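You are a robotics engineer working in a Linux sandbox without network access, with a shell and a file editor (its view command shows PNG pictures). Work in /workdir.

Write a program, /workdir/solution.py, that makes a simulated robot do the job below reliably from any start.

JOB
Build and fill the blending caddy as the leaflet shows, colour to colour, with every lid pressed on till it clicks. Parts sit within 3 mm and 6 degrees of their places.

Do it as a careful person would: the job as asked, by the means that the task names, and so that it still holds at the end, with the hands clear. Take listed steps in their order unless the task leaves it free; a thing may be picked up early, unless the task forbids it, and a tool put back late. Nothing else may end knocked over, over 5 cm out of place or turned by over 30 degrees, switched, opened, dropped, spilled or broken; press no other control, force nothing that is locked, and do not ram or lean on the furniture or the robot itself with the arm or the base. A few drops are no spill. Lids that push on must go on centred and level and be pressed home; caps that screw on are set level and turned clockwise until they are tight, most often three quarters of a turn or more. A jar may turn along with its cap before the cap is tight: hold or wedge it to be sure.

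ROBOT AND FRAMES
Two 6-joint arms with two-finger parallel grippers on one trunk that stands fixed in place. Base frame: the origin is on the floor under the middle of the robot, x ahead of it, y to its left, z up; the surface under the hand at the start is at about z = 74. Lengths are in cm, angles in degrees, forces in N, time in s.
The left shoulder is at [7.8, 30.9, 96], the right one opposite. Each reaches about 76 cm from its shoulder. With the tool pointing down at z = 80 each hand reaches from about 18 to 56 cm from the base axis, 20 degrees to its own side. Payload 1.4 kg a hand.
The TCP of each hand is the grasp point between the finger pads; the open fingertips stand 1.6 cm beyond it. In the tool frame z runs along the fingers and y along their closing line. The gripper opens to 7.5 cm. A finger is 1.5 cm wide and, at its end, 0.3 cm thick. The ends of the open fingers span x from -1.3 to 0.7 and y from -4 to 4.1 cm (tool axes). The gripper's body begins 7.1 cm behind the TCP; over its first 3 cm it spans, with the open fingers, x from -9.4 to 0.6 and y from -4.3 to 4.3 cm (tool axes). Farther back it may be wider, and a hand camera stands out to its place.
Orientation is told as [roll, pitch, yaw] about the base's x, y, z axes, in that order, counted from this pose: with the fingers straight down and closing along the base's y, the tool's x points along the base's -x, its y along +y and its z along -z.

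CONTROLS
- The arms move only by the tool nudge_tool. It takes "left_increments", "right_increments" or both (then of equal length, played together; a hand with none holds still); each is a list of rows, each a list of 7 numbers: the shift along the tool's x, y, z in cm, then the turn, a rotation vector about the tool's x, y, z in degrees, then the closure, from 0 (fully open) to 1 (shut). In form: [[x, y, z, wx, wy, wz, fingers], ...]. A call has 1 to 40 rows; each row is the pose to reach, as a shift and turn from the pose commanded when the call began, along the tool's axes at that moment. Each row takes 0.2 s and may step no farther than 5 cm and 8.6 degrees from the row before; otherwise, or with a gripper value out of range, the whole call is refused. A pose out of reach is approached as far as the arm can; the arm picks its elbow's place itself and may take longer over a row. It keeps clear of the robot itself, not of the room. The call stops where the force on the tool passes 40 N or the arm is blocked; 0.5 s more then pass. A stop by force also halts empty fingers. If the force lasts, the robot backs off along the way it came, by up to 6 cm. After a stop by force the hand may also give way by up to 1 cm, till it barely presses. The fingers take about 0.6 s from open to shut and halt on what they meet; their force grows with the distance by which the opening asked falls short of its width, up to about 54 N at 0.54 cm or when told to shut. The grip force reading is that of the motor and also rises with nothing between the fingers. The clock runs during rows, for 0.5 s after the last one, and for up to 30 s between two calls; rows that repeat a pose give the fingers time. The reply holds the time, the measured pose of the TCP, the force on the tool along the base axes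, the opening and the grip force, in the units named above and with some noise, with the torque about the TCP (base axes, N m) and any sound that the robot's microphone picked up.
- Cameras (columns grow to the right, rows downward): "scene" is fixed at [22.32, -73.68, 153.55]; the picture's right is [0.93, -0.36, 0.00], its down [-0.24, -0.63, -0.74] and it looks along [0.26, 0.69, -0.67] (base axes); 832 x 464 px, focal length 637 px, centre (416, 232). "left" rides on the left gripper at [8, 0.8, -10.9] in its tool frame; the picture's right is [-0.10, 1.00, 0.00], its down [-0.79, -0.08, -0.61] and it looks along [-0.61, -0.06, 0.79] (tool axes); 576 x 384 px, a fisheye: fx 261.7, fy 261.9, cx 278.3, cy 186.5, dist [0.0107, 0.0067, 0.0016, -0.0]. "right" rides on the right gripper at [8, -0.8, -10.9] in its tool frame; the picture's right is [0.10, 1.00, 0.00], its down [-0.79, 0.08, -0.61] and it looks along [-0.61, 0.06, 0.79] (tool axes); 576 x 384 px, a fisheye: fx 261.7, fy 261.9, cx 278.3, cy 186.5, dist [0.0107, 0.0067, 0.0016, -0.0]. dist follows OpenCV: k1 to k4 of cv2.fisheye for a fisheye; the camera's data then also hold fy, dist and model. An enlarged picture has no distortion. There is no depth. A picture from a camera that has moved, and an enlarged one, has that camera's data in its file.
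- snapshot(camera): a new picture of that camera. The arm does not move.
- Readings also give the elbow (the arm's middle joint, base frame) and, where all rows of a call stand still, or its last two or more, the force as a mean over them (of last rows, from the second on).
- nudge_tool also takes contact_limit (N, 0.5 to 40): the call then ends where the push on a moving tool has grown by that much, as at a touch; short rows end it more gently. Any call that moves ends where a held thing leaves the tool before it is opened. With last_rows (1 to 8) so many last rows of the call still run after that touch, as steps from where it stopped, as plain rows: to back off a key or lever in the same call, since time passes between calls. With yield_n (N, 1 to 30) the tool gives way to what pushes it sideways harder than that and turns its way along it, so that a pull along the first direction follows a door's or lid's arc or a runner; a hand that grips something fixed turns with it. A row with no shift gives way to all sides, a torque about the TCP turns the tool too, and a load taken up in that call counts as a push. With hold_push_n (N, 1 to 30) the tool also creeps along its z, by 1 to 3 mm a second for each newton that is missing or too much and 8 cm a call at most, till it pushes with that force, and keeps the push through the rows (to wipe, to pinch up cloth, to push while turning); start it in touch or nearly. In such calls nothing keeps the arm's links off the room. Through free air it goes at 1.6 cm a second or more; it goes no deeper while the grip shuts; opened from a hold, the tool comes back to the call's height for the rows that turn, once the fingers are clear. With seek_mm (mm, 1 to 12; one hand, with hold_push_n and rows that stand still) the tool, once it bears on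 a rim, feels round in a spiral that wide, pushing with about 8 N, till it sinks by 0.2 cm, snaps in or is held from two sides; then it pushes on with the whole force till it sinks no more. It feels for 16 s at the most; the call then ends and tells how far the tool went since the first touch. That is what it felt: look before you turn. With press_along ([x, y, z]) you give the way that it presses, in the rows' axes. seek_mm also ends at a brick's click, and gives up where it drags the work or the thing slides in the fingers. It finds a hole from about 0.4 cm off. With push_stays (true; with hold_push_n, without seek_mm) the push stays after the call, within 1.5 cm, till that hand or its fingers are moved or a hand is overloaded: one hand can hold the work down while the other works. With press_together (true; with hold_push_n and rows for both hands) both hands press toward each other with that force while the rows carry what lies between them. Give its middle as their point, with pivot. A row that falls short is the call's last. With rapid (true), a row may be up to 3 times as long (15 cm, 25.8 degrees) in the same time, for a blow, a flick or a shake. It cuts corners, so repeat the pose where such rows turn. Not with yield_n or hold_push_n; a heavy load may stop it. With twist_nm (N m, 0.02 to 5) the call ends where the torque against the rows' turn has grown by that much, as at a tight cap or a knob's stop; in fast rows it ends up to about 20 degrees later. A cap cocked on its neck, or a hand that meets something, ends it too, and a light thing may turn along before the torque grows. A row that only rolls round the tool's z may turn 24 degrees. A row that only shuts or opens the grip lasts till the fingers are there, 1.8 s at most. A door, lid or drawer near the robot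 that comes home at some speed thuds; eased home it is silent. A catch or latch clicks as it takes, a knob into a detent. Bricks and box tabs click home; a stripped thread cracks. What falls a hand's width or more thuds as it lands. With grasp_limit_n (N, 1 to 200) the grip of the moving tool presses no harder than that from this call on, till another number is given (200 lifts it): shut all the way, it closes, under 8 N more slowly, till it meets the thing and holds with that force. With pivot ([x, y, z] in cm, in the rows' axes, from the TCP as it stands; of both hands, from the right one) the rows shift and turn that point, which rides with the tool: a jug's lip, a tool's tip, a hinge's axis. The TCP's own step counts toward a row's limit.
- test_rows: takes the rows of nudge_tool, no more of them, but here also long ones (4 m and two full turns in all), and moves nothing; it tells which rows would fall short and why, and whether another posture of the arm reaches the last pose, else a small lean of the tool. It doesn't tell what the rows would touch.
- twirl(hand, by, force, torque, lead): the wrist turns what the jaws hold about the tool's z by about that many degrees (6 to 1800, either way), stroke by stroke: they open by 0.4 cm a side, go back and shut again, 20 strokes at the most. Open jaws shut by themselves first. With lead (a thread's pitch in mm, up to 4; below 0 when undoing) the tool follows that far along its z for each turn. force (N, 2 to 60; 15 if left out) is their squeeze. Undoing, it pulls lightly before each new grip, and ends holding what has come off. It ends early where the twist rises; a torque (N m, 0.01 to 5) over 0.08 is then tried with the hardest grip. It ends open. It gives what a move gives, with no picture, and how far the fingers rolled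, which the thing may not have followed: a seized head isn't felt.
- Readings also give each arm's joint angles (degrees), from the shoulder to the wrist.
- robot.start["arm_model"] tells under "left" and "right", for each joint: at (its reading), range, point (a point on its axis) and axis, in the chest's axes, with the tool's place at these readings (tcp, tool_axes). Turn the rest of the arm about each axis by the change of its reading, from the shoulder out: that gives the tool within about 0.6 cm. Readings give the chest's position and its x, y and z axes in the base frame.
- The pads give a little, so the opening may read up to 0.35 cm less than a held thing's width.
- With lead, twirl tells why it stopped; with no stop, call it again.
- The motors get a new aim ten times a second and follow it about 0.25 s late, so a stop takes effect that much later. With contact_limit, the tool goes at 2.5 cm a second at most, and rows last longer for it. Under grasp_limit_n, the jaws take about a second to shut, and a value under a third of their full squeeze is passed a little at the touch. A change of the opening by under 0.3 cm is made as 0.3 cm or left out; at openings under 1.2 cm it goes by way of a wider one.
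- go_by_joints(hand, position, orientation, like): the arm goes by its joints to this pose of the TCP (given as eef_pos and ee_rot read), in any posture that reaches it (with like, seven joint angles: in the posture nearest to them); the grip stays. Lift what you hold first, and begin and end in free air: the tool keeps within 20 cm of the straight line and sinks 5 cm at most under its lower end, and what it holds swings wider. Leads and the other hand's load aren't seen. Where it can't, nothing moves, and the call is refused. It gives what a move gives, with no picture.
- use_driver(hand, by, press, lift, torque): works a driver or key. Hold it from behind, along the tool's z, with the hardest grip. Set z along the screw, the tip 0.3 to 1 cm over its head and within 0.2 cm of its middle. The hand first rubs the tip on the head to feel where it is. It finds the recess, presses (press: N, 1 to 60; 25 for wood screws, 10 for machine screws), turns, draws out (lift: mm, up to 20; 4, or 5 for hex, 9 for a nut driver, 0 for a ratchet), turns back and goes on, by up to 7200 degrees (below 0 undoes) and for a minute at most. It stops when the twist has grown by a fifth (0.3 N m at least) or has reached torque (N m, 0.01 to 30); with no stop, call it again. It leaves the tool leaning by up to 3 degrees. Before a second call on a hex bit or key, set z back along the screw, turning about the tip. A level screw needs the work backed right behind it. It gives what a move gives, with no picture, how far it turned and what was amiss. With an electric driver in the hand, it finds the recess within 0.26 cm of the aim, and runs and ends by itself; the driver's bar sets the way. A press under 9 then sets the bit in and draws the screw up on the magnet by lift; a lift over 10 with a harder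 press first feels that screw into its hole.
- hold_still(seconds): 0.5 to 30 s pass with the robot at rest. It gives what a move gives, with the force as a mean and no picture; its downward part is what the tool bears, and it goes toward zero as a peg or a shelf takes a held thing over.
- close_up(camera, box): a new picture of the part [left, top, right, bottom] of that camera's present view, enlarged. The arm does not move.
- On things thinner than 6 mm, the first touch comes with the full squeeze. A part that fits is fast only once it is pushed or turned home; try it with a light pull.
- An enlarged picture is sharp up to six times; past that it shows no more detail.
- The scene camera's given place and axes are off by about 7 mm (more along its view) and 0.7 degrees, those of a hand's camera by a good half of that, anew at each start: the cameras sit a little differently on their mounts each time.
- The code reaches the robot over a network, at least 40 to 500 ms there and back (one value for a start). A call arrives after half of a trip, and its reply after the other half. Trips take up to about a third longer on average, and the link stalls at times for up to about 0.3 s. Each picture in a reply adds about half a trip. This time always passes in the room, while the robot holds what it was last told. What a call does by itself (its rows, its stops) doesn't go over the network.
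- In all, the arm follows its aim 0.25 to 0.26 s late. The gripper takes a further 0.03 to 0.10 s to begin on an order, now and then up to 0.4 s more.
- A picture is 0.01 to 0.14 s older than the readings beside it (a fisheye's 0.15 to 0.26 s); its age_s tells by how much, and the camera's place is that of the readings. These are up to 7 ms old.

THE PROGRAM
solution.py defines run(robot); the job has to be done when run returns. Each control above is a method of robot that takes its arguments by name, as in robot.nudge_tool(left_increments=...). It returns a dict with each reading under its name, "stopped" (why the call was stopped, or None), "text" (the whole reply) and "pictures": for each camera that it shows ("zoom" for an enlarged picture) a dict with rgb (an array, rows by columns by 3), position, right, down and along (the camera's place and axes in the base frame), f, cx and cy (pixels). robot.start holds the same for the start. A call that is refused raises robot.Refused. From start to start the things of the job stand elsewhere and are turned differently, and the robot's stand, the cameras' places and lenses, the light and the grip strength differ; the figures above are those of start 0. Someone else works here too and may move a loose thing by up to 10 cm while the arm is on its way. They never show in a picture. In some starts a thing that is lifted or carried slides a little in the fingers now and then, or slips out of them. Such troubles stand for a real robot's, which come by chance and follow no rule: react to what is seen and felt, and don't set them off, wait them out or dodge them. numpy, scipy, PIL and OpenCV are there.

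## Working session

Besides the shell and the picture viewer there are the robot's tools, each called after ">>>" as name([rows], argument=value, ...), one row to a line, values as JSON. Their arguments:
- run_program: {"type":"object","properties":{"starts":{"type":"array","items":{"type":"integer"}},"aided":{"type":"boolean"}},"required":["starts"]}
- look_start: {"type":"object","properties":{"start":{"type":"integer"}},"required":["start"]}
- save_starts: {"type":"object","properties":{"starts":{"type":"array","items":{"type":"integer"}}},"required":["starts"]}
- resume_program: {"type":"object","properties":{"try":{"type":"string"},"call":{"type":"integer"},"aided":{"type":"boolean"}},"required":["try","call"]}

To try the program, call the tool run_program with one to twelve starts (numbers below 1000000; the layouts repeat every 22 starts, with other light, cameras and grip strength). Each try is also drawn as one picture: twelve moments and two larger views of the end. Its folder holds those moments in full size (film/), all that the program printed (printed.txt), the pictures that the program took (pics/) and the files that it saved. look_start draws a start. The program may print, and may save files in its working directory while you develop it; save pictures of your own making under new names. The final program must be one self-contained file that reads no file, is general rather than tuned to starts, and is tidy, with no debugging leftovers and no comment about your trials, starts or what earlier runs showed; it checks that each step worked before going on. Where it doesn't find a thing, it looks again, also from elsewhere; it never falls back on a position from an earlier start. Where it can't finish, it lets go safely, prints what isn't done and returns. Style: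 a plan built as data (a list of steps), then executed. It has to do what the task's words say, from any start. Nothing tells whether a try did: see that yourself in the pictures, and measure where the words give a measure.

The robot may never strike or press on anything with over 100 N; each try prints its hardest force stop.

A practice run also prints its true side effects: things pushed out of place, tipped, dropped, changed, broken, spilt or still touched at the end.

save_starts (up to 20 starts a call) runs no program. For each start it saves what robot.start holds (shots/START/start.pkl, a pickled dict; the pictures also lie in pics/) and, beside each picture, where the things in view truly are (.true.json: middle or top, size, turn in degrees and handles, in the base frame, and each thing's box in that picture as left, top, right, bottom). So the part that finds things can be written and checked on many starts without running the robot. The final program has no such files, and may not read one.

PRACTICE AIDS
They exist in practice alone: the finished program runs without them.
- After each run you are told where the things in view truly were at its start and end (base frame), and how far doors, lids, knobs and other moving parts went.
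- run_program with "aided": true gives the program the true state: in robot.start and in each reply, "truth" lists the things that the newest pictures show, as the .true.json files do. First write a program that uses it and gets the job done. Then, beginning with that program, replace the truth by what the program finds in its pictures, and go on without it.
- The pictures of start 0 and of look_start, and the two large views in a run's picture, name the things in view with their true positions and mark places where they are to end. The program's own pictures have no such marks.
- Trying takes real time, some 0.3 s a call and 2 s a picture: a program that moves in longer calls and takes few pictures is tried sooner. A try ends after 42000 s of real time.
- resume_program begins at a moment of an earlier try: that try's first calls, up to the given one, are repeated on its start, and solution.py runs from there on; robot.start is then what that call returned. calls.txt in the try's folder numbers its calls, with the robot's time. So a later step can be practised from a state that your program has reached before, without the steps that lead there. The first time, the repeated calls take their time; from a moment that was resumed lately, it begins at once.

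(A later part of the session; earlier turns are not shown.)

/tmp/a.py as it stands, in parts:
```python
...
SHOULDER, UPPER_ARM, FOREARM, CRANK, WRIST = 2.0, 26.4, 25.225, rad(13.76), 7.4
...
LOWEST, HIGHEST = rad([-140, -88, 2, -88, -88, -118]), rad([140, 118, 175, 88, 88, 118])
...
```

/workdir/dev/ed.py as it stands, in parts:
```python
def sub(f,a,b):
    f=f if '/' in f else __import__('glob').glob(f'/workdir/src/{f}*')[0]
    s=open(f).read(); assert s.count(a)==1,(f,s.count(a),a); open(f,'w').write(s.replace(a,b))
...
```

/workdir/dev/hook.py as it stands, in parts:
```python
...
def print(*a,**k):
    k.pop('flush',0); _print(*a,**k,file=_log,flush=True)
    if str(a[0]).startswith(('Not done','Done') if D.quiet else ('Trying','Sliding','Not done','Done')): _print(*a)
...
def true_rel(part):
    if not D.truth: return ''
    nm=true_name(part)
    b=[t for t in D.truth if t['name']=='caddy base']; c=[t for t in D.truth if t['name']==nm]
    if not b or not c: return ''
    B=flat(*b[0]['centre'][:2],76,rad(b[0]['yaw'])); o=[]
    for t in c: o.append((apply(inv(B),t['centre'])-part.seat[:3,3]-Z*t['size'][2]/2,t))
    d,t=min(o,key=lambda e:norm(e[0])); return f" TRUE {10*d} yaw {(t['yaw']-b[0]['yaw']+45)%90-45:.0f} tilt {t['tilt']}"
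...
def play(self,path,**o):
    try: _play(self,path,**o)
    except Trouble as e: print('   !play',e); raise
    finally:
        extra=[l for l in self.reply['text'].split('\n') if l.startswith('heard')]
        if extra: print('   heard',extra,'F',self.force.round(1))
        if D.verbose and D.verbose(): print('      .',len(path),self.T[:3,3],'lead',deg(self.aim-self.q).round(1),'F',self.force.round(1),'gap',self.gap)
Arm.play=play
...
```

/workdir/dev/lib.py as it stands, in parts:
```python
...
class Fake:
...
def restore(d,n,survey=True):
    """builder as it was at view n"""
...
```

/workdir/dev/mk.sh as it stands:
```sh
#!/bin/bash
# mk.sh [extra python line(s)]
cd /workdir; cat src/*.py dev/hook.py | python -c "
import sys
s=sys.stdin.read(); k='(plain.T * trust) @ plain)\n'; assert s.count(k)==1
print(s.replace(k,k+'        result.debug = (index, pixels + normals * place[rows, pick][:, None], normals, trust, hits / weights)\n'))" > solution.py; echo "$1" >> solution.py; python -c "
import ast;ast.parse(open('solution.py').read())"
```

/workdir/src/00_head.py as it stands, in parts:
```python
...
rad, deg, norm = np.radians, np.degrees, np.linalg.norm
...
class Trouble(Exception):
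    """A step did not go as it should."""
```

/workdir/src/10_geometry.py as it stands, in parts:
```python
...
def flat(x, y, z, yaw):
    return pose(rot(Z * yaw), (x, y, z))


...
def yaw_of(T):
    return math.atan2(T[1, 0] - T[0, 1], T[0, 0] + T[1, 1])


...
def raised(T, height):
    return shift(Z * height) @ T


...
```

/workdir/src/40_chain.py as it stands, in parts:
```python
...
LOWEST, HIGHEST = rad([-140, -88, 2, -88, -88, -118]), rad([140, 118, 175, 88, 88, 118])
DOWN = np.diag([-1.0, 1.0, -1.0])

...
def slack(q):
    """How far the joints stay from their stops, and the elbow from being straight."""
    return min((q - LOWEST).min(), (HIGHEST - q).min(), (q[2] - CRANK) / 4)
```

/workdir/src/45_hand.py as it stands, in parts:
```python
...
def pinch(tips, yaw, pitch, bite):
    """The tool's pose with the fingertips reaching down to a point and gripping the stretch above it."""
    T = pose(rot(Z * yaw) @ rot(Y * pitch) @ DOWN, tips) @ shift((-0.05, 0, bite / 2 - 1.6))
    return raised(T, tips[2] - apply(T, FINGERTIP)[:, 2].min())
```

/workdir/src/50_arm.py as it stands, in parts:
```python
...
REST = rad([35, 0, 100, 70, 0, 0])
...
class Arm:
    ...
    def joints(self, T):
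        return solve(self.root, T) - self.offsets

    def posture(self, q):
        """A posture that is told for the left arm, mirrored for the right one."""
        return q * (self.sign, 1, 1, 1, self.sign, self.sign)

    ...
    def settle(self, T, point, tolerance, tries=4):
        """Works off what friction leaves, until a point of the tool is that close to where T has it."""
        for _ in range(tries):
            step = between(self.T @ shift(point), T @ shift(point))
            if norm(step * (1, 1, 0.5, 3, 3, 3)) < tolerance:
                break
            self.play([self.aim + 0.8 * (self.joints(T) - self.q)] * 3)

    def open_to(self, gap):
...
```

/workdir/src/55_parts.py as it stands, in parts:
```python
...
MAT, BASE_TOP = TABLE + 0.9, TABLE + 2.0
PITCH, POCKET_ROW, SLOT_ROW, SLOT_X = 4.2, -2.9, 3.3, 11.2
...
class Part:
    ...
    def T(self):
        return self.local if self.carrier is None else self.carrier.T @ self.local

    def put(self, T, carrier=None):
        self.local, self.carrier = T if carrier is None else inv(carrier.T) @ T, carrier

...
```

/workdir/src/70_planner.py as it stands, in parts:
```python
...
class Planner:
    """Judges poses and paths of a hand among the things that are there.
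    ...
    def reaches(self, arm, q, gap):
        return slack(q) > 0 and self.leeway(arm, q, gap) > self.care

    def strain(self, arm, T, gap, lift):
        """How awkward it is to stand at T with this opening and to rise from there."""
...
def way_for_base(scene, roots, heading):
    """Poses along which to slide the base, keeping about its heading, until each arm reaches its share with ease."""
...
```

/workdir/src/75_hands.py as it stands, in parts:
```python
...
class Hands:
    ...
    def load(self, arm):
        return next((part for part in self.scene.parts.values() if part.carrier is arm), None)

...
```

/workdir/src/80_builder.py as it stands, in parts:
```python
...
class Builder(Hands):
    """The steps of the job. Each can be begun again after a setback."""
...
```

```bash
cd /workdir; ls runs/027_start47 | head -30; sed -n 1,70p runs/027_start47/log.txt | cut -c1-200; echo; sed -n 1,40p runs/027_start18/log.txt | cut -c1-200
```

```text
calls.txt
film
film.png
log.txt
pics
printed.txt
solution.py
v001.pkl
v002.pkl
v003.pkl
v004.pkl
v005.pkl
v006.pkl
v007.pkl
v008.pkl
v009.pkl
v010.pkl
v011.pkl
v012.pkl
v013.jpg
v013.pkl
v014.pkl
v015.jpg
v015.pkl
v016.jpg
v016.pkl
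drag  t=44 real=64 cpu=22
      . 4 [31.08 45.64 99.85] lead [-0.3  0.4 -0.6 -0.1  0.2  0.3] F [-0.3 -0.4 -0.4] gap 7.0
      . 22 [52.5   6.11 80.45] lead [ 0.   0.6 -0.5  0.1 -0.2 -0.6] F [-0.9  0.4  0.4] gap 7.0
    v13 caddy 0.98/452 [0.2 -2.5 -5.1|0.1 2.3 0.1]
      . 7 [51.96  6.35 76.57] lead [-0.   2.6 -6.6  2.5  0.3 -0.5] F [ 0.5 -0.1 -0.2] gap 7.0
      . 3 [53.03  5.83 77.86] lead [ -0.    5.9 -11.8   6.3   0.5  -0.4] F [ 1.3 -0.4 -0.4] gap 7.0
      . 3 [53.86  5.43 79.12] lead [ -0.2  12.4 -21.5  13.5  -0.2  -0.1] F [ 3.8  1.2 12.5] gap 6.97
   !play stopped in row 3 (left hand): the force on the tool passed its limit at 43 N (the readings are from after the stop); the commanded pose is now the measured one
      . 3 [53.39  5.6  79.09] lead [0. 0. 0. 0. 0. 0.] F [11.   3.2 32.8] gap 7.0
Sliding the base: stopped in row 3 (left hand): the force on the tool passed its limit at 43 N (the readings are from after the stop); the commanded pose is now the measured one.
   !play stopped in row 21 (left hand): the arm was blocked; the commanded pose is now the measured one
Trying to draw the base within reach: stopped in row 21 (left hand): the arm was blocked; the commanded pose is now the measured one.
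drag  t=100 real=110 cpu=25
      . 4 [ 25.75 -45.75  99.03] lead [ 0.   0.3 -0.6 -0.1 -0.4  0.5] F [0.2 0.1 0. ] gap 7.0
      . 18 [31.81 45.74 99.87] lead [-0.1 -0.4  0.2  0.7 -0.7 -0.9] F [0.5 0.9 0.1] gap 7.0
      . 32 [51.62  5.57 79.59] lead [-0.6  1.5 -4.1  1.8 -0.5 -0.7] F [0.2 0.4 0.1] gap 7.0
    v15 caddy 0.89/357 [-4.8 3.6 2.8|0.7 0.1 -0.2]
      . 5 [52.13  5.98 78.35] lead [-0.6  1.  -3.3  1.3 -0.5 -0.7] F [-0.2  0.3  0. ] gap 7.0
      . 5 [52.15  5.93 77.83] lead [-0.6  1.2 -3.   0.9 -0.5 -0.6] F [0.4 0.5 0.9] gap 7.0
      . 3 [52.08  5.91 77.5 ] lead [-0.6  1.4 -3.5  1.3 -0.5 -0.6] F [0.7 1.1 0.4] gap 7.0
      . 7 [52.17  5.91 77.46] lead [-0.6  1.3 -3.5  1.4 -0.7 -0.4] F [-1.7 -0.9  1.7] gap 4.95
      . 2 [52.19  5.92 77.54] lead [-0.6  1.4 -4.   2.3 -0.9 -0.3] F [1.2 1.9 0.8] gap 4.95
      . 2 [52.21  5.91 77.62] lead [-0.6  1.2 -3.9  2.5 -1.1 -0.1] F [ 4.   3.3 -0.8] gap 4.95
      . 2 [52.29  5.8  77.62] lead [-0.8  0.9 -3.6  2.2 -0.9  1.1] F [-4.6 -1.5 -6.2] gap 4.95
      . 2 [52.25  5.86 77.62] lead [-0.6  0.7 -3.   1.3  0.4  4.1] F [ 3.8  1.8 -0.6] gap 4.95
      . 3 [52.2   5.99 77.64] lead [-0.5  0.7 -3.3  1.5  0.9  5.5] F [ 4.8  1.4 -1.7] gap 4.95
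      . 2 [52.17  6.17 77.72] lead [-0.4  0.5 -3.1  1.6  0.5  3.9] F [ 5.7  2.7 -4.4] gap 4.96
      . 2 [52.09  6.25 77.69] lead [-0.3  0.5 -3.4  2.1 -0.   3.9] F [ 6.6  2.  -4.2] gap 4.96
      . 2 [51.91  6.36 77.69] lead [-0.3  0.3 -3.   1.7 -0.8  4.4] F [ 4.8 -1.1 -5. ] gap 4.96
      . 5 [50.78  6.51 77.72] lead [-0.3 -0.4 -1.7  1.8 -2.1  3.6] F [ 7.5  1.1 -3.6] gap 4.95
      . 6 [48.75  6.51 77.76] lead [-0.4 -0.3 -2.3  2.9 -2.6  2.8] F [ 8.   1.5 -5.9] gap 4.95
      . 5 [46.9   6.43 77.8 ] lead [-0.4 -0.4 -1.9  2.2 -2.4  2.6] F [ 6.6  2.5 -7. ] gap 4.95
      . 4 [45.38  6.38 77.8 ] lead [-0.3 -0.5 -1.4  1.5 -1.5  2.8] F [ 6.9  2.8 -7.1] gap 4.95
      . 4 [43.93  6.27 77.79] lead [-0.2 -0.4 -1.6  1.8 -1.2  2.6] F [ 6.6  2.8 -6.8] gap 4.95
      . 5 [42.29  6.29 77.79] lead [-0.4 -0.6 -1.1  1.4 -1.4  2. ] F [ 6.5  0.9 -5.9] gap 4.95
      . 2 [42.28  6.21 77.78] lead [-0.6 -0.5 -1.4  1.8 -1.9  1.4] F [ 5.   4.7 -6.4] gap 4.95
      . 4 [42.15  6.24 77.59] lead [-0.2  0.1 -0.9  1.2 -0.2  0.1] F [ 5.7 -1.7  2.5] gap 4.95
      . 4 [41.68  6.39 77.48] lead [-0.7  0.3 -1.3  1.2 -0.4  0. ] F [2.3 0.5 0.3] gap 6.26
      . 8 [41.    6.45 80.21] lead [-0.6 -0.3 -1.1  0.9 -0.1 -0. ] F [ 0.  -0.2 -1.2] gap 6.24
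    v16 caddy 0.91/377 [1.1 -0.9 4.8|0.9 0.1 1.5]
Done: the caddy is built and filled.
END t=158 real=170 cpu=28

drag  t=37 real=61 cpu=21
      . 4 [27.59 45.09 99.71] lead [ 0.2 -0.1  0.1 -0.4  0.4 -0.1] F [-0.3 -0.2 -0.2] gap 6.99
      . 22 [50.83 12.21 80.37] lead [ 0.1  0.4 -0.4 -0.1 -0.3 -0.5] F [-1.8  0.3  0.6] gap 6.99
    v13 caddy 0.98/457 [-0.1 1.9 1.2|-0.2 0.2 -0.0]
      . 6 [51.08 12.55 78.31] lead [ 0.   0.5 -0.4 -0.1 -0.3 -0.6] F [-0.3  0.1  0.8] gap 6.99
      . 5 [51.08 12.48 77.22] lead [ 0.   0.4 -0.5  0.2 -0.3 -0.7] F [-0.3  0.4  0.7] gap 6.99
      . 3 [51.09 12.5  77.22] lead [ 0.   0.4 -0.5  0.4 -0.2 -0.7] F [-1.5  0.5  0.6] gap 6.99
      . 3 [51.17 12.45 77.29] lead [-0.   0.   0.1  0.2 -0.3 -0.6] F [-3.   1.2  0.4] gap 6.99
      . 7 [51.16 12.38 77.31] lead [ 0.1 -0.2  0.5 -0.1 -0.2 -0.6] F [ 1.2 -0.5  3.3] gap 4.95
      . 2 [51.22 12.51 77.36] lead [ 0.  -0.  -0.2  0.7 -0.2 -0.6] F [ 4.1 -2.8  1.7] gap 4.95
      . 2 [51.2  12.41 77.36] lead [ 0.1 -0.  -0.5  1.3 -0.1 -0.5] F [-3.7  2.7 -4.4] gap 4.95
      . 5 [50.86 12.27 77.39] lead [-0.1 -0.5  0.6  3.   0.3 -2. ] F [ 7.1 -1.1 -1.3] gap 4.95
      . 7 [48.93 12.22 77.38] lead [-0.1 -0.5  0.4  5.2  0.9 -1.1] F [ 3.9  2.  -6. ] gap 4.95
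      . 6 [47.06 12.42 77.34] lead [-0.2 -0.6  0.6  6.   0.9 -0.4] F [ 7.2 -2.2 -4.2] gap 4.95
      . 5 [44.82 12.69 77.25] lead [-0.1 -0.6  0.4  5.7  0.8 -0.1] F [ 6.4 -1.8 -4.5] gap 4.95
      . 4 [43.34 12.83 77.25] lead [-0.2 -0.6  0.4  5.2  0.5 -0.4] F [ 6.5 -1.6 -6.9] gap 4.95
      . 4 [42.08 12.86 77.2 ] lead [-0.1 -0.7  0.6  4.9  0.7 -0.5] F [ 6.   0.8 -3.2] gap 4.95
      . 6 [40.08 12.67 77.23] lead [-0.1 -0.6  0.7  4.8  1.5  0.3] F [ 6.4 -0.8 -4.3] gap 4.95
      . 6 [38.15 12.53 77.21] lead [-0.4 -0.6  0.5  4.9  2.4  0.5] F [ 6.5  0.9 -4.7] gap 4.95
      . 6 [36.23 12.1  77.21] lead [-0.4 -0.4  0.3  5.3  3.7  0.8] F [ 7.1  2.8 -1.7] gap 4.95
      . 6 [33.8  11.7  77.23] lead [-0.4 -0.4  0.2  5.2  4.2  0.6] F [ 5.8  0.3 -2.9] gap 4.98
      . 6 [31.48 11.28 77.25] lead [-0.3 -0.3  0.1  4.5  4.2  0.3] F [ 6.9 -1.  -3.2] gap 4.95
      . 5 [29.67 10.92 77.24] lead [-0.4 -0.4  0.1  4.2  4.  -0.1] F [ 6.1  2.2 -4.6] gap 4.95
      . 2 [29.07 10.9  77.25] lead [-0.4 -0.4  0.1  2.7  2.8 -0.5] F [ 2.7 -0.3 -6.3] gap 4.95
      . 4 [29.3 10.9 77.2] lead [-0.1 -0.2  0.3  0.2  0.3 -0. ] F [-0.8  3.5  0.5] gap 4.95
      . 4 [29.35 10.89 77.22] lead [-0.2 -0.3  0.4  0.1  0.3  0. ] F [-1.1  1.   0.3] gap 6.24
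      . 8 [29.54 10.91 80.66] lead [-0.2 -0.3  0.2  0.1  0.  -0.1] F [-0.4  0.4 -0.4] gap 6.24
    v14 caddy 0.99/466 [7.8 1.9 2.4|-0.3 0.5 0.6]
Done: the caddy is built and filled.
END t=105 real=131 cpu=23
```

```bash
cd /workdir; head -c 1500 runs/027_start47/calls.txt; echo; grep -n "" runs/027_start47/calls.txt | sed -n 26,40p | cut -c1-400; cat dev/lib.py | head -60; python - <<'E'
import pickle,numpy as np
for n in (13,14,15):
    d=pickle.load(open(f'/workdir/runs/027_start47/v{n:03d}.pkl','rb')); print(n,np.degrees(d['q']).round(1), np.degrees(d['state']['arms'][d['side']][0]).round(1))
E
```

```text
1 2.6 s nudge_tool
2 5.2 s nudge_tool
3 7.3 s nudge_tool
4 7.6 s close_up
5 10.4 s nudge_tool
6 10.7 s close_up
7 13.8 s nudge_tool
8 14.0 s close_up
9 14.4 s close_up
10 17.5 s nudge_tool
11 17.7 s close_up
12 20.4 s nudge_tool
13 20.7 s close_up
14 24.4 s nudge_tool
15 26.5 s nudge_tool
16 26.8 s close_up
17 29.7 s nudge_tool
18 30.0 s close_up
19 33.1 s nudge_tool
20 33.4 s close_up
21 33.7 s close_up
22 36.8 s nudge_tool
23 37.1 s close_up
24 39.8 s nudge_tool
25 40.0 s close_up
26 43.7 s nudge_tool
27 67.2 s nudge_tool
28 72.5 s nudge_tool
29 72.7 s close_up
30 75.1 s nudge_tool
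31 76.4 s nudge_tool
32 77.8 s nudge_tool
33 79.2 s nudge_tool
34 80.8 s nudge_tool
35 82.9 s nudge_tool
36 84.5 s nudge_tool
37 91.0 s nudge_tool
38 92.6 s nudge_tool
39 94.8 s nudge_tool
40 96.3 s nudge_tool
41 100.2 s nudge_tool
42 100.5 s close_up
43 103.5 s nudge_tool
44 108.1 s nudge_tool
45 115.6 s nudge_tool
46 115.9 s close_up
47 117.8 s nudge_tool
48 119.6 s nudge_tool
49 121.0 s nudge_tool
50 123.3 s nudge_tool
51 124.4 s nudge_tool
52 125.6 s nudge_tool
53 126.7 s nudge_tool
54 127.9 s nudge_tool
55 129.2 s nudge_tool
56 130.4 s nudge_tool
57 131.6 s nudge_tool
58 132.7 s nudge_tool
59 134.5 s nudge_tool
60 136.4 s nudge_tool
61 138.2 s nudge_tool
62 139.7 s nudge_tool
63 141.3 s nudge_tool
64 143.0 s nudge_tool
65 144.2 s nudge_tool
66 145.8 s nudge_tool
67 147.6 s nudge_tool
68 149.9 s nudge_tool
69 150.1 s close_up
70 157.7 s nudge_tool

26:26 43.7 s nudge_tool
27:27 67.2 s nudge_tool
28:28 72.5 s nudge_tool
29:29 72.7 s close_up
30:30 75.1 s nudge_tool
31:31 76.4 s nudge_tool
32:32 77.8 s nudge_tool
33:33 79.2 s nudge_tool
34:34 80.8 s nudge_tool
35:35 82.9 s nudge_tool
36:36 84.5 s nudge_tool
37:37 91.0 s nudge_tool
38:38 92.6 s nudge_tool
39:39 94.8 s nudge_tool
40:40 96.3 s nudge_tool
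import glob,pickle,sys,json,time
for _f in sorted(glob.glob('/workdir/src/[0-9]*.py')): exec(compile(open(_f).read().replace('(plain.T * trust) @ plain)\n','(plain.T * trust) @ plain); result.debug = (index, pixels + normals * place[rows, pick][:, None], normals, trust, hits / weights)\n'),_f,'exec'))
np.set_printoptions(precision=3,suppress=True,linewidth=180)
def draw(view,fits,solids=()):
    im=np.clip(255*(np.maximum(view.image,0)/max(0.5,np.percentile(view.image,99)))**0.75,0,255).astype('u1')[:,:,::-1].copy()
    for shape,f in fits:
        idx,P,px,*_=visible_edges(view,shape,f.T,solids)
        hit=dict(zip(f.debug[0],f.debug[4])) if hasattr(f,'debug') else {}
        for i,p in zip(idx,px): cv2.circle(im,(int(p[0]*8),int(p[1]*8)),8,(0,255,0) if hit.get(i,0)>0.5 else (0,0,255),-1,cv2.LINE_AA,3)
    return im
def sheet(ims,n,name='/workdir/dev/t.png',k=1.0):
    ims=[cv2.resize(i,None,fx=k,fy=k,interpolation=cv2.INTER_AREA) for i in ims]
    h=max(i.shape[0] for i in ims); w=max(i.shape[1] for i in ims); M=np.zeros((h*((len(ims)+n-1)//n),w*n,3),'u1')
    for j,i in enumerate(ims): M[j//n*h:j//n*h+i.shape[0],j%n*w:j%n*w+i.shape[1]]=i
    cv2.imwrite(name,M)
def label(im,t): cv2.putText(im,t,(5,22),0,.7,(0,255,255),2); return im
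def load_view(d,n):
    d=sorted(glob.glob(f'/workdir/runs/{d}*'))[-1]
    r=pickle.load(open(f'{d}/v{n:03d}.pkl','rb')); p=dict(r['pic']); p['rgb']=cv2.imdecode(p['rgb'],1)
    v=View(p,r['white']); v.T=r['T']; v.eye=v.T[:3,3]; v.covers=placed(hand_shape(round(r['gap'],1)).solids,r['tool']); v.rec=r; v.raw=p['rgb']
    return v
class Fake:
    class Refused(Exception): pass
    def __init__(s,st): s.start=st
def rundir(d): return sorted(glob.glob(f'/workdir/runs/{d}*'),key=len)[0]
def load_view(d,n):
    r=pickle.load(open(f'{rundir(d)}/v{n:03d}.pkl','rb')); p=dict(r['pic']); p['rgb']=cv2.imdecode(p['rgb'],1)
    v=View(p,r['white']); v.T=r['T']; v.eye=v.T[:3,3]; v.covers=placed(hand_shape(round(r['gap'],1)).solids,r['tool']); v.rec=r; v.raw=p['rgb']
    v.q,v.gap,v.n=r['q'],r['gap'],n; off,mount,root=r['state']['arms'][r['side']]; v.held_at=inv(r['tool']@mount)@r['T']
    return v
def restore(d,n,survey=True):
    """builder as it was at view n"""
    B=Builder(Fake(pickle.load(open('/workdir/shots/0/start.pkl','rb')))); v=load_view(d,n); st=v.rec['state']; A={a.side:a for a in B.arms}
    for s,(o,m,r) in st['arms'].items(): A[s].offsets,A[s].mount,A[s].root=o,m,r; A[s].q=A[s].posture(REST); A[s].aim=A[s].q.copy()
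    V=[]; k=1
    while len(V)<10:
        w=load_view(d,k); k+=1
        if w.f<400: V.append(A[w.rec['side']].place(w))
    if survey:
        B.base.put(load_view(d,k+ (1 if load_view(d,k).rec['state']['base'] is None else 0)).rec['state']['base']); B.scene.chart(V)
    B.views=V; B.base.put(st['base']); a=A[v.rec['side']]; a.q=v.q; a.aim=v.q.copy(); a.gap=v.gap; a.width=v.gap; B.arm=a
    B.scene.rack=[(box((25,4.4,7),-3.5*Z),T) for _,T in st['rack']]
    for k,(L,c) in st['parts'].items(): p=B.scene.parts[k]; p.local=L; p.carrier=B.base if c=='base' else A.get(c)
    return B,v
13 [-19.5  71.1  32.7  82.   -0.7 -85.1] [-2.9  0.6 -1.  -5.6  0.9 -0.8]
14 [-20.1  30.6  90.5  40.7  15.8  33.5] [-2.9  0.6 -1.  -5.6  0.9 -0.8]
15 [ 40.2  65.   47.   38.2 -12.5 -27. ] [-4.3  0.3  0.9  2.6 -1.1  2. ]
```

```bash
cd /workdir; python - <<'E'
import pickle,numpy as np,glob
R=[]
for f in glob.glob('runs/0[12]*/v*.pkl'):
    try: d=pickle.load(open(f,'rb'))
    except Exception: continue
    if 'q' in d: R.append((np.degrees(d['q'][2])-13.76,f,np.degrees(d['q']).round(0),d['gap']))
R.sort(key=lambda r:r[0]); print(len(R))
for r in R[:30]: print('%.1f'%r[0],*r[1:])
E
cat dev/ed.py; cat dev/pecks.py; cat dev/ends.py; cat dev/sum.py
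```

```text
9612
14.2 runs/024_start3/v013.pkl [-19.  74.  28.  85.  -1. -85.] 7.0
14.7 runs/023_start3/v013.pkl [-19.  74.  28.  84.  -1. -85.] 7.0
15.0 runs/025_start32/v013.pkl [-32.  73.  29.  77.   1. -21.] 7.0
15.4 runs/021_start3/v013.pkl [-19.  74.  29.  84.  -1. -85.] 7.0
15.5 runs/023_start11/v451.pkl [22. 60. 29. 60. -4. -4.] 0.0
16.8 runs/023_start7/v471.pkl [-30.  68.  31.  52.  34.  50.] 3.26
17.1 runs/021_start5/v071.pkl [ 62.  78.  31.  75.  34. -85.] 4.72
17.8 runs/023_start0/v303.pkl [ -2.  58.  32.  76. -25. -58.] 3.46
18.2 runs/021_start3/v017.pkl [-20.  72.  32.  83.  -2. -86.] 7.0
18.6 runs/023_start10/v015.pkl [-32.  71.  32.  74.   1. -21.] 6.99
18.7 runs/021_start5/v072.pkl [ 61.  80.  32.  73.  35. -86.] 3.28
18.7 runs/021_start10/v015.pkl [-32.  71.  32.  74.   1. -21.] 6.99
18.8 runs/023_start1/v275.pkl [43. 54. 33. 76.  4. 12.] 0.0
18.9 runs/027_start47/v013.pkl [-19.  71.  33.  82.  -1. -85.] 7.0
19.7 runs/023_start11/v384.pkl [-27.  68.  33.  49. -38. -44.] 4.76
20.1 runs/023_start5/v260.pkl [ 60.  63.  34.  63. -14. -27.] 5.03
20.8 runs/023_start7/v339.pkl [-3. 62. 35. 52. 33. 47.] 5.24
22.1 runs/024_start3/v062.pkl [-30.  67.  36.  67.   1.   8.] 3.92
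22.5 runs/023_start8/v298.pkl [ 12.  56.  36.  66. -22. -40.] 3.4
22.9 runs/021_start3/v015.pkl [ 37.  69.  37.  44. -13. -30.] 7.0
23.3 runs/023_start11/v270.pkl [-6. 55. 37. 58. 10. 24.] 4.76
23.3 runs/023_start0/v057.pkl [33. 71. 37. 71.  1. 34.] 3.23
23.5 runs/017_start6/v022.pkl [ 61.  65.  37.  54. -19. -29.] 4.28
23.7 runs/021_start3/v027.pkl [-32.  68.  38.  68.   1.   7.] 3.91
23.8 runs/023_start7/v674.pkl [-39.  65.  38.  43.  30.  41.] 3.26
23.8 runs/023_start2/v959.pkl [-51.  58.  38.  82.  -1.  40.] 3.38
23.8 runs/023_start0/v118.pkl [56. 60. 38. 70. 14. 51.] 1.63
24.1 runs/020_start9/v054.pkl [-0. 69. 38. 59.  0.  5.] 4.74
24.1 runs/023_start7/v150.pkl [ 65.  59.  38.  78. -29. -82.] 4.83
24.4 runs/023_start2/v152.pkl [ 19.  59.  38.  81. -16.  80.] 2.41
def sub(f,a,b):
    f=f if '/' in f else __import__('glob').glob(f'/workdir/src/{f}*')[0]
    s=open(f).read(); assert s.count(a)==1,(f,s.count(a),a); open(f,'w').write(s.replace(a,b))
def cut(f,a,b,new):
    f=f if '/' in f else __import__('glob').glob(f'/workdir/src/{f}*')[0]
    s=open(f).read(); assert s.count(a)==1,(f,s.count(a),a); i=s.index(a); j=s.index(b,i+1) if b else len(s); open(f,'w').write(s[:i]+new+s[j:])
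import sys,glob,re,collections
S=collections.defaultdict(lambda:collections.Counter())
for r in sys.argv[1:]:
  for f in glob.glob(f'/workdir/runs/{r}_*/log.txt'):
    kind=None
    for l in open(f):
        if l.startswith('insert'): kind=l.split(' t=')[0].split()[-1]; k=0
        elif re.match(r'^[a-zA-Z]',l): kind=None
        elif kind and l.startswith('   lower'):
            h,e=float(l.split()[1]),float(l.split()[3]); S[kind][(min(k,4),h<.55*e)]+=1; k+=1
for kind,c in S.items(): print(kind,' '.join(f'{c[k,True]}/{c[k,True]+c[k,False]}' for k in range(5)))
import sys,glob,cv2,numpy as np
ims=[]
for d in sorted(glob.glob(f'/workdir/runs/{sys.argv[1]}_*'),key=lambda d:int(d.split('start')[-1])):
    f=sorted(glob.glob(d+'/pics/*zoom*.png')+glob.glob(d+'/pics/*zoom*.jpg'),key=lambda p:(len(p),p))[-int(sys.argv[2]) if len(sys.argv)>2 else -1]
    im=cv2.resize(cv2.imread(f),(480,480),interpolation=cv2.INTER_AREA); cv2.putText(im,d.split('start')[-1],(5,24),0,.8,(0,255,255),2); ims.append(im)
while len(ims)%4: ims.append(ims[0]*0)
cv2.imwrite('/workdir/dev/t.png',np.vstack([np.hstack(ims[k:k+4]) for k in range(0,len(ims),4)]))
import sys,glob,re
for d in sorted(glob.glob(f'/workdir/runs/{sys.argv[1]}_*'),key=lambda d:int(d.split('start')[1])):
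    L=open(d+'/log.txt').read().split('\n'); o=[]; pecks=0; name=None; low={}
    def flush():
        if name and pecks>1: o.append(f'{name}x{pecks}')
    for l in L:
        m=re.match(r'(insert|press|pick|lay_down|search|review|drag|look_all_over) ?(.*) t=',l)
        if m:
            flush(); pecks=0; name=m[2] if m[1]=='insert' else None
            if m[1] in('lay_down','search','review','drag'): o.append(m[1].upper()+' '+m[2])
        if l.startswith('   lower'): pecks+=1
        m=re.match(r' +v(\d+) (caddy|held|loose|seated) (\S+)/(\d+)',l)
        if m: low[m[2]]=min(low.get(m[2],(9,)),(float(m[3]),int(m[1])))
        if l.startswith(('CRASH','END')): o.append(l[:40])
    print(d.split('/')[-1],'; '.join(o),'|',' '.join(f'{k}:{v[0]}@{v[1]}' for k,v in low.items()))
```

```bash
cd /workdir; ls shots | tr '\n' ' '; ls shots/0; cd dev; cat > t1.py <<'E'
from lib import *
import os
for s in sorted(map(int,os.listdir('/workdir/shots'))):
    tr=None
    for f in glob.glob(f'/workdir/shots/{s}/**/*.true.json',recursive=True):
        j=json.load(open(f)); L=j if isinstance(j,list) else j.get('things',j)
        for t in L:
            if t['name']=='caddy base': tr=t
    if not tr: print(s,'none'); continue
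    B=Builder(Fake(pickle.load(open(f'/workdir/shots/{s}/start.pkl','rb'))))
    yaw=rad(tr['yaw']); T=flat(*tr['centre'][:2],BASE_TOP,yaw); B.base.put(T)
    P=Planner.__new__(Planner); P.care=1
    out=[]
    for arm, x, yw, pitch in itertools.product(B.arms, (-PITCH, 0, PITCH), (1, -1), range(-30, 31, 10)):
        G = pinch(np.array((x, POCKET_ROW, -0.5)), yw * math.pi / 2, rad(pitch), 0.5)
        qs=[arm.joints(raised(T@G,h)) for h in (0,1,3)]
        if all(P.reaches(arm,q,7.0) for q in qs): out.append((round(deg(min(q[2] for q in qs)-CRANK)),arm.side[0],round(x),pitch))
    out.sort(reverse=True); print(s,tr['centre'],tr['yaw'],len(out),out[:5])
E
python t1.py
```

```text
0 1 10 11 12 13 14 15 16 17 18 19 2 3 4 5 6 7 8 9 pics
start.pkl
0 [52.0, 0.7, 75.0] -89.0 15 [(75, 'l', -4, -30), (72, 'r', 4, -30), (65, 'l', 0, -30), (62, 'r', 0, -30), (60, 'l', -4, -20)]
1 [50.0, 13.2, 75.0] -160.0 17 [(94, 'l', 4, -30), (85, 'l', 4, -20), (82, 'l', 0, -30), (81, 'l', -4, 30), (75, 'l', 4, -10)]
2 [51.7, 4.9, 75.0] -158.0 13 [(81, 'l', 4, -30), (71, 'l', 0, -30), (69, 'l', 4, -20), (57, 'l', 0, -20), (57, 'l', -4, -30)]
3 [50.3, 6.2, 75.0] 158.0 29 [(61, 'l', 4, 0), (60, 'l', 4, 10), (60, 'l', 4, -10), (60, 'l', 4, -10), (60, 'l', 4, -20)]
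4 [49.6, -3.7, 75.0] -97.0 18 [(86, 'r', 4, -30), (76, 'r', 0, -30), (74, 'r', 4, -20), (73, 'l', -4, -30), (64, 'l', 0, -30)]
5 [39.7, 11.2, 75.0] -86.0 28 [(121, 'l', -4, -30), (114, 'l', 0, -30), (111, 'l', -4, -20), (105, 'l', 4, -30), (104, 'l', 0, -20)]
6 [48.7, 11.6, 75.0] -90.0 17 [(101, 'l', -4, -30), (96, 'l', 0, -30), (89, 'l', 4, -30), (88, 'l', -4, -20), (83, 'l', 0, -20)]
7 [47.3, 7.2, 75.0] -92.0 20 [(99, 'l', -4, -30), (92, 'l', 0, -30), (87, 'l', -4, -20), (85, 'l', 4, -30), (80, 'l', 0, -20)]
8 [39.8, -1.9, 75.0] -164.0 43 [(101, 'l', 4, -30), (97, 'r', 4, 30), (94, 'r', 4, 20), (93, 'l', 0, -30), (90, 'r', 4, 10)]
9 [50.9, -1.8, 75.0] -165.0 22 [(71, 'l', 4, -30), (61, 'r', 4, 30), (59, 'l', 0, -30), (58, 'r', 4, 20), (57, 'l', 4, -20)]
10 [49.1, 1.7, 75.0] -102.0 19 [(86, 'l', -4, -30), (80, 'l', 0, -30), (73, 'r', 4, -30), (73, 'l', 4, -30), (71, 'l', -4, -20)]
11 [49.7, 11.6, 75.0] -82.0 17 [(98, 'l', -4, -30), (90, 'l', 0, -30), (86, 'l', -4, -20), (81, 'l', 4, -30), (78, 'l', 0, -20)]
12 [45.7, -6.8, 75.0] 174.0 23 [(86, 'r', 4, -30), (77, 'r', 4, -20), (74, 'r', 0, -30), (68, 'l', 4, -30), (67, 'l', 0, 30)]
13 [37.4, 7.6, 75.0] 6.0 29 [(108, 'l', -4, -30), (99, 'l', 0, -30), (99, 'l', -4, -20), (90, 'l', 0, -20), (89, 'r', -4, -30)]
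14 [44.3, 12.6, 75.0] -88.0 22 [(113, 'l', -4, -30), (107, 'l', 0, -30), (102, 'l', -4, -20), (100, 'l', 4, -30), (96, 'l', 0, -20)]
15 [46.4, 6.8, 75.0] -85.0 22 [(100, 'l', -4, -30), (91, 'l', 0, -30), (88, 'l', -4, -20), (81, 'l', 4, -30), (80, 'l', 0, -20)]
16 [50.9, 5.5, 75.0] 38.0 7 [(69, 'l', -4, -30), (62, 'l', 0, -30), (53, 'l', 4, -30), (50, 'l', -4, -20), (41, 'l', 0, -20)]
17 [50.7, 10.6, 75.0] -159.0 13 [(90, 'l', 4, -30), (80, 'l', 4, -20), (79, 'l', 0, -30), (69, 'l', 4, -10), (69, 'l', 0, -20)]
18 [54.8, 12.6, 75.0] -91.0 10 [(85, 'l', -4, -30), (80, 'l', 0, -30), (74, 'l', 4, -30), (70, 'l', -4, -20), (65, 'l', 0, -20)]
19 [43.1, 2.0, 75.0] -98.0 27 [(101, 'l', -4, -30), (94, 'l', 0, -30), (89, 'l', -4, -20), (88, 'r', 4, -30), (85, 'l', 4, -30)]
```

```bash
cd /workdir; sed -i "s/'gap',self.gap)\$/'gap',self.gap,'J',self.reply[self.side+'_joint angles'],'aim',deg(self.aim).round(1))/" dev/hook.py; grep -n "'J'" dev/hook.py | cut -c1-250; dev/mk.sh "del PLAN[2:]; D.verbose=lambda:_in('draw_base')"; md5sum solution.py
```

```text
88:        if D.verbose and D.verbose(): print('      .',len(path),self.T[:3,3],'lead',deg(self.aim-self.q).round(1),'F',self.force.round(1),'gap',self.gap,'J',self.reply[self.side+'_joint angles'],'aim',deg(self.aim).round(1))
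610112e6790d23342156708f1bfc0e0b  solution.py
```

>>> run_program(starts=[47])

```text
start 47: the program ran to its end; ended at 154 s after 67 calls; force stops 0; side effects: none; picture: runs/028_start47/film.png
truly, at the start (base frame, cm): caddy base middle [50.3, 6.2, 75.0], turned 158.0 degrees; pink ink cube middle [43.2, 32.1, 75.9], turned -63.0 degrees; pink mini blender middle [55.0, -29.9, 80.0], turned -103.0 degrees; orange ink cube middle [41.0, 40.7, 75.9], turned -110.0 degrees; orange mini blender middle [58.1, -16.5, 80.0], turned -103.0 degrees; yellow ink cube middle [51.4, 47.1, 75.9], turned -3.0 degrees; yellow mini blender middle [53.9, -34.4, 80.0], turned -103.0 degrees; teal ink cube middle [50.6, 29.3, 75.9], turned 155.0 degrees; teal mini blender middle [57.0, -21.0, 80.0], turned -103.0 degrees; purple ink cube middle [54.8, 39.1, 75.9], turned -21.0 degrees; purple mini blender middle [56.0, -25.5, 80.0], turned -103.0 degrees; wooden upright middle [48.6, -17.6, 79.3], turned -103.0 degrees; wooden upright middle [45.9, -29.3, 79.3], turned -103.0 degrees; tool rail middle [39.1, -21.6, 76.2], turned -103.0 degrees; pink lid middle [35.8, 31.7, 75.4], turned 151.0 degrees; orange lid middle [50.3, 23.5, 75.4], turned 79.0 degrees
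truly, at the end (base frame, cm): caddy base middle [40.0, 5.9, 75.0], turned 140.0 degrees; pink ink cube middle [43.2, 32.1, 75.9], turned -63.0 degrees; pink mini blender middle [55.0, -29.9, 80.0], turned -103.0 degrees; orange ink cube middle [41.0, 40.7, 75.9], turned -110.0 degrees; orange mini blender middle [58.1, -16.5, 80.0], turned -103.0 degrees; yellow ink cube middle [51.4, 47.1, 75.9], turned -3.0 degrees; yellow mini blender middle [53.9, -34.4, 80.0], turned -103.0 degrees; teal ink cube middle [50.6, 29.3, 75.9], turned 155.0 degrees; teal mini blender middle [57.0, -21.0, 80.0], turned -103.0 degrees; purple ink cube middle [54.8, 39.1, 75.9], turned -21.0 degrees; purple mini blender middle [56.0, -25.5, 80.0], turned -103.0 degrees; wooden upright middle [48.6, -17.6, 79.3], turned -103.0 degrees; wooden upright middle [45.9, -29.3, 79.3], turned -103.0 degrees; tool rail middle [39.1, -21.6, 76.2], turned -103.0 degrees; pink lid middle [35.8, 31.7, 75.4], turned 151.0 degrees; orange lid middle [50.3, 23.5, 75.4], turned 79.0 degrees
Sliding the base: stopped in row 3 (left hand): the arm was blocked (hand on something outside); the commanded pose is now the measured one.
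Done: the caddy is built and filled.
```

```bash
cd /workdir; sed -n 1,16p runs/028_start47/log.txt | cut -c1-260
```

```text
drag  t=44 real=63 cpu=25
      . 4 [31.09 45.63 99.83] lead [-0.4  0.4 -0.5 -0.2  0.3  0.3] F [-0.2 -0.6 -0.5] gap 7.0 J [-35.4, -0.3, 0.0, 100.5, 70.1, 90.2, 0.3] aim [ 35.   0. 100.  70.   0.   0.]
      . 22 [52.44  6.04 80.38] lead [ 0.   0.9 -1.2  0.5 -0.3 -0.5] F [-0.3 -0.   0.7] gap 7.0 J [19.4, 71.1, 0.0, 33.0, 81.8, 90.6, 85.2] aim [-19.4  72.   31.8  82.4  -0.9 -85.7]
    v13 caddy 0.97/447 [3.0 -3.7 -3.0|-0.1 1.8 0.0]
      . 7 [52.26  6.11 77.2 ] lead [ 0.1  4.5 -9.4  4.2  0.1 -0.5] F [ 1.8 -0.6 -0.5] gap 7.0 J [19.4, 79.9, 0.0, 22.6, 86.2, 90.6, 85.7] aim [-19.4  84.1  13.5  90.3  -0.5 -86.2]
      . 3 [53.2   5.76 78.03] lead [  0.    8.2 -15.9   8.7   0.3  -0.5] F [ 0.5 -0.1  0.1] gap 7.0 J [19.4, 78.7, 0.0, 23.1, 84.3, 90.5, 85.7] aim [-19.4  87.    6.9  93.2  -0.2 -86.2]
      . 3 [52.66  5.85 77.83] lead [ -0.2  13.4 -26.3  14.2  -0.3  -0.4] F [ 2.4  0.9 12.8] gap 6.99 J [19.2, 77.1, 0.0, 26.8, 83.2, 89.6, 85.8] aim [-19.4  90.6   0.4  97.4   0.1 -86.2]
   !play stopped in row 3 (left hand): the arm was blocked (hand on something outside); the commanded pose is now the measured one
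      . 3 [54.14  5.21 80.23] lead [0. 0. 0. 0. 0. 0.] F [ 7.2  2.4 26.2] gap 7.0 J [19.0, 69.5, 0.0, 36.9, 74.5, 88.9, 86.1] aim [-19.1  69.5  36.8  74.6   1.  -86.1]
Sliding the base: stopped in row 3 (left hand): the arm was blocked (hand on something outside); the commanded pose is now the measured one.
      . 4 [54.29  5.16 80.34] lead [-0.   0.1  0.1  0.2 -0.  -0. ] F [-3.5  1.4  0.3] gap 7.0 J [19.0, 69.5, 0.0, 36.6, 74.4, 88.9, 86.1] aim [-19.1  69.5  36.8  74.6   1.  -86.1]
      . 7 [54.31  5.12 83.26] lead [ 0.  -0.6  1.  -0.5  0.   0. ] F [ 2.4 -0.6 -0.5] gap 7.0 J [19.1, 70.9, 0.0, 27.2, 82.6, 89.0, 86.1] aim [-19.   70.1  28.7  81.8   1.1 -86.1]
      . 4 [ 25.72 -45.74  99.07] lead [-0.1  0.4 -0.7 -0.  -0.4  0.4] F [-0.2  0.1 -0.1] gap 7.5 J [-34.9, -0.4, 0.0, 100.8, 70.0, 90.4, -0.4] aim [-35.   0. 100.  70.   0.   0.]
      . 18 [48.05  4.96 88.75] lead [ 0.1 -0.7  0.2 -0.5 -0.1  0.5] F [ 0.4 -0.4 -0.3] gap 7.0 J [27.7, 49.2, 0.0, 54.7, 68.1, 91.0, 0.3] aim [-27.7  48.6  54.7  67.7  -1.1   0.2]
drag  t=94 real=99 cpu=28
      . 4 [ 25.72 -45.74  99.07] lead [-0.1  0.4 -0.7 -0.  -0.4  0.4] F [-0.3  0.  -0. ] gap 7.0 J [-34.9, -0.4, 0.0, 100.8, 70.0, 90.4, -0.4] aim [-35.   0. 100.  70.   0.   0.]
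```

View /workdir/runs/028_start47/film.png

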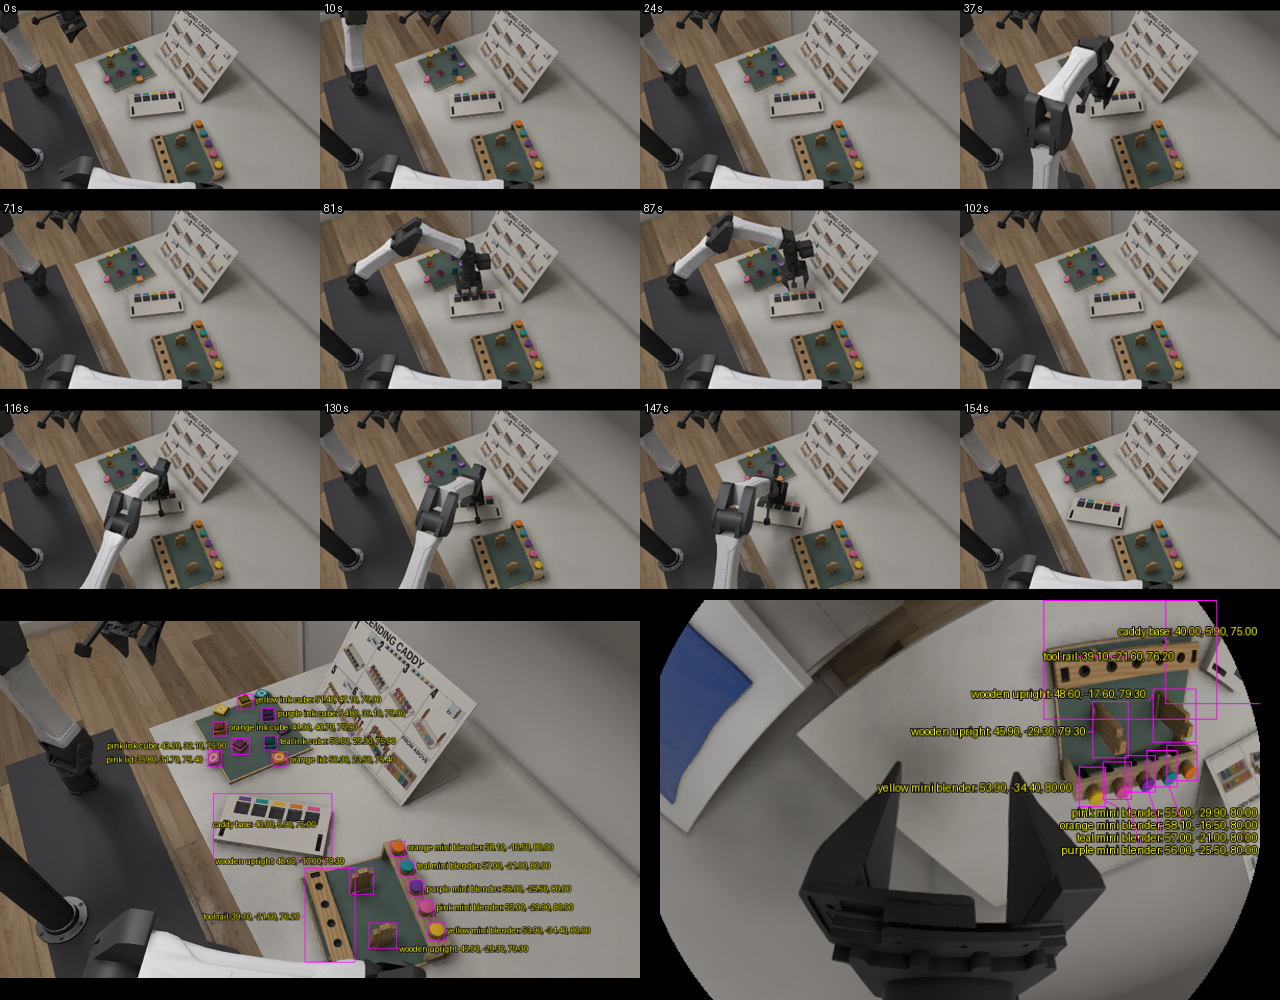

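```bash
cd /workdir/dev; python - <<'E'
from ed import *
sub('40','''    """How far the joints stay from their stops, and the elbow from being straight."""
    return min((q - LOWEST).min(), (HIGHEST - q).min(), (q[2] - CRANK) / 4)''','''    """How far the joints stay from their stops, and the arm from its full stretch."""
    return min((q - LOWEST).min(), (HIGHEST - q).min(), (q[2] - CRANK - LEAST_BEND) / 3)''')
sub('40','''DOWN = np.diag''','''LEAST_BEND = rad(9)
DOWN = np.diag''')
sub('50','''            self.play([self.aim + 0.8 * (self.joints(T) - self.q)] * 3)
''','''            aim = self.aim + 0.8 * (self.joints(T) - self.q)
            if np.abs(aim - self.q).max() > rad(10):
                raise Trouble("the arm does not follow its aim")
            self.play([aim] * 3)
''')
E
ls ../runs | grep -E '^02[0-5]' | tr '\n' ' '
cat > t2.py <<'E'
from lib import *
from multiprocessing import Pool
def job(d):
    try:
        B,v=restore(d,13)
    except Exception as e: return d,repr(e)
    for a in B.arms: a.q=a.posture(REST); a.aim=a.q.copy()
    way=way_for_base(B.scene,[a.root for a in B.arms],yaw_of(B.base.T))
    if not way: return d,'no drag'
    o=[]
    for care in (1,1.5,2):
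        planner,options=B.planner(care=care),[]
        for arm, x, yaw, pitch in itertools.product(B.arms, (-PITCH, 0, PITCH), (1, -1), range(-30, 31, 10)):
            G = pinch(np.array((x, POCKET_ROW, -0.5)), yaw * math.pi / 2, rad(pitch), 0.5)
            strains = [planner.strain(arm, raised(T @ G, 1), 7.0, 2) for T in [B.base.T] + way[1::2]]
            count = int(np.isfinite(np.cumsum(strains)).sum())
            if count > 1: options.append((np.mean(strains[:count]) + abs(x) - 5 * count, arm.side[0],round(x),yaw,pitch,count,round(deg(arm.joints(B.base.T@G)[2]-CRANK))))
        o.append((len(options),)+(min(options)[1:] if options else ()))
    return d,o
ds=[d.split('/')[-1] for d in sorted(glob.glob('/workdir/runs/02[0-578]_*')) if os.path.exists(d+'/v013.pkl')] if (os:=__import__('os')) else 0
seen={}
for d in ds: seen.setdefault(int(d.split('start')[1])%22,[]).append(d)
with Pool(4) as p:
    for r in p.imap(job,[d for k in sorted(seen) for d in seen[k][-2:]]): print(*r,flush=True)
E
nproc; OMP_NUM_THREADS=1 timeout 560 python t2.py
```

```text
020_start1 020_start6 020_start9 021_start0 021_start10 021_start11 021_start12 021_start13 021_start14 021_start2 021_start3 021_start4 021_start5 021_start7 021_start8 022_start3 023_start0 023_start1 023_start10 023_start11 023_start2 023_start3 023_start4 023_start5 023_start7 023_start8 024_start1 024_start12 024_start13 024_start2 024_start3 024_start5 024_start6 024_start9 025_start22 025_start26 025_start29 025_start30 025_start32 025_start33 025_start36 025_start37 2
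023_start0 [(14, 'l', -4, 1, -10, 7, 38), (14, 'l', -4, 1, -10, 7, 38), (12, 'l', -4, 1, -10, 6, 38)]multiprocessing.pool.RemoteTraceback: 
"""
Traceback (most recent call last):
  File "/workdir/dev/t2.py", line 8, in job
    way=way_for_base(B.scene,[a.root for a in B.arms],yaw_of(B.base.T))
                                                      ~~~~~~^^^^^^^^^^
  File "/workdir/src/10_geometry.py", line 44, in yaw_of
    return math.atan2(T[1, 0] - T[0, 1], T[0, 0] + T[1, 1])
                      ~^^^^^^
TypeError: 'NoneType' object is not subscriptable
"""

The above exception was the direct cause of the following exception:

Traceback (most recent call last):
  File "/workdir/dev/t2.py", line 24, in <module>
    for r in p.imap(job,[d for k in sorted(seen) for d in seen[k][-2:]]): print(*r,flush=True)
             ~~~~~~^^^^^^^^^^^^^^^^^^^^^^^^^^^^^^^^^^^^^^^^^^^^^^^^^^^^^
TypeError: 'NoneType' object is not subscriptable
```

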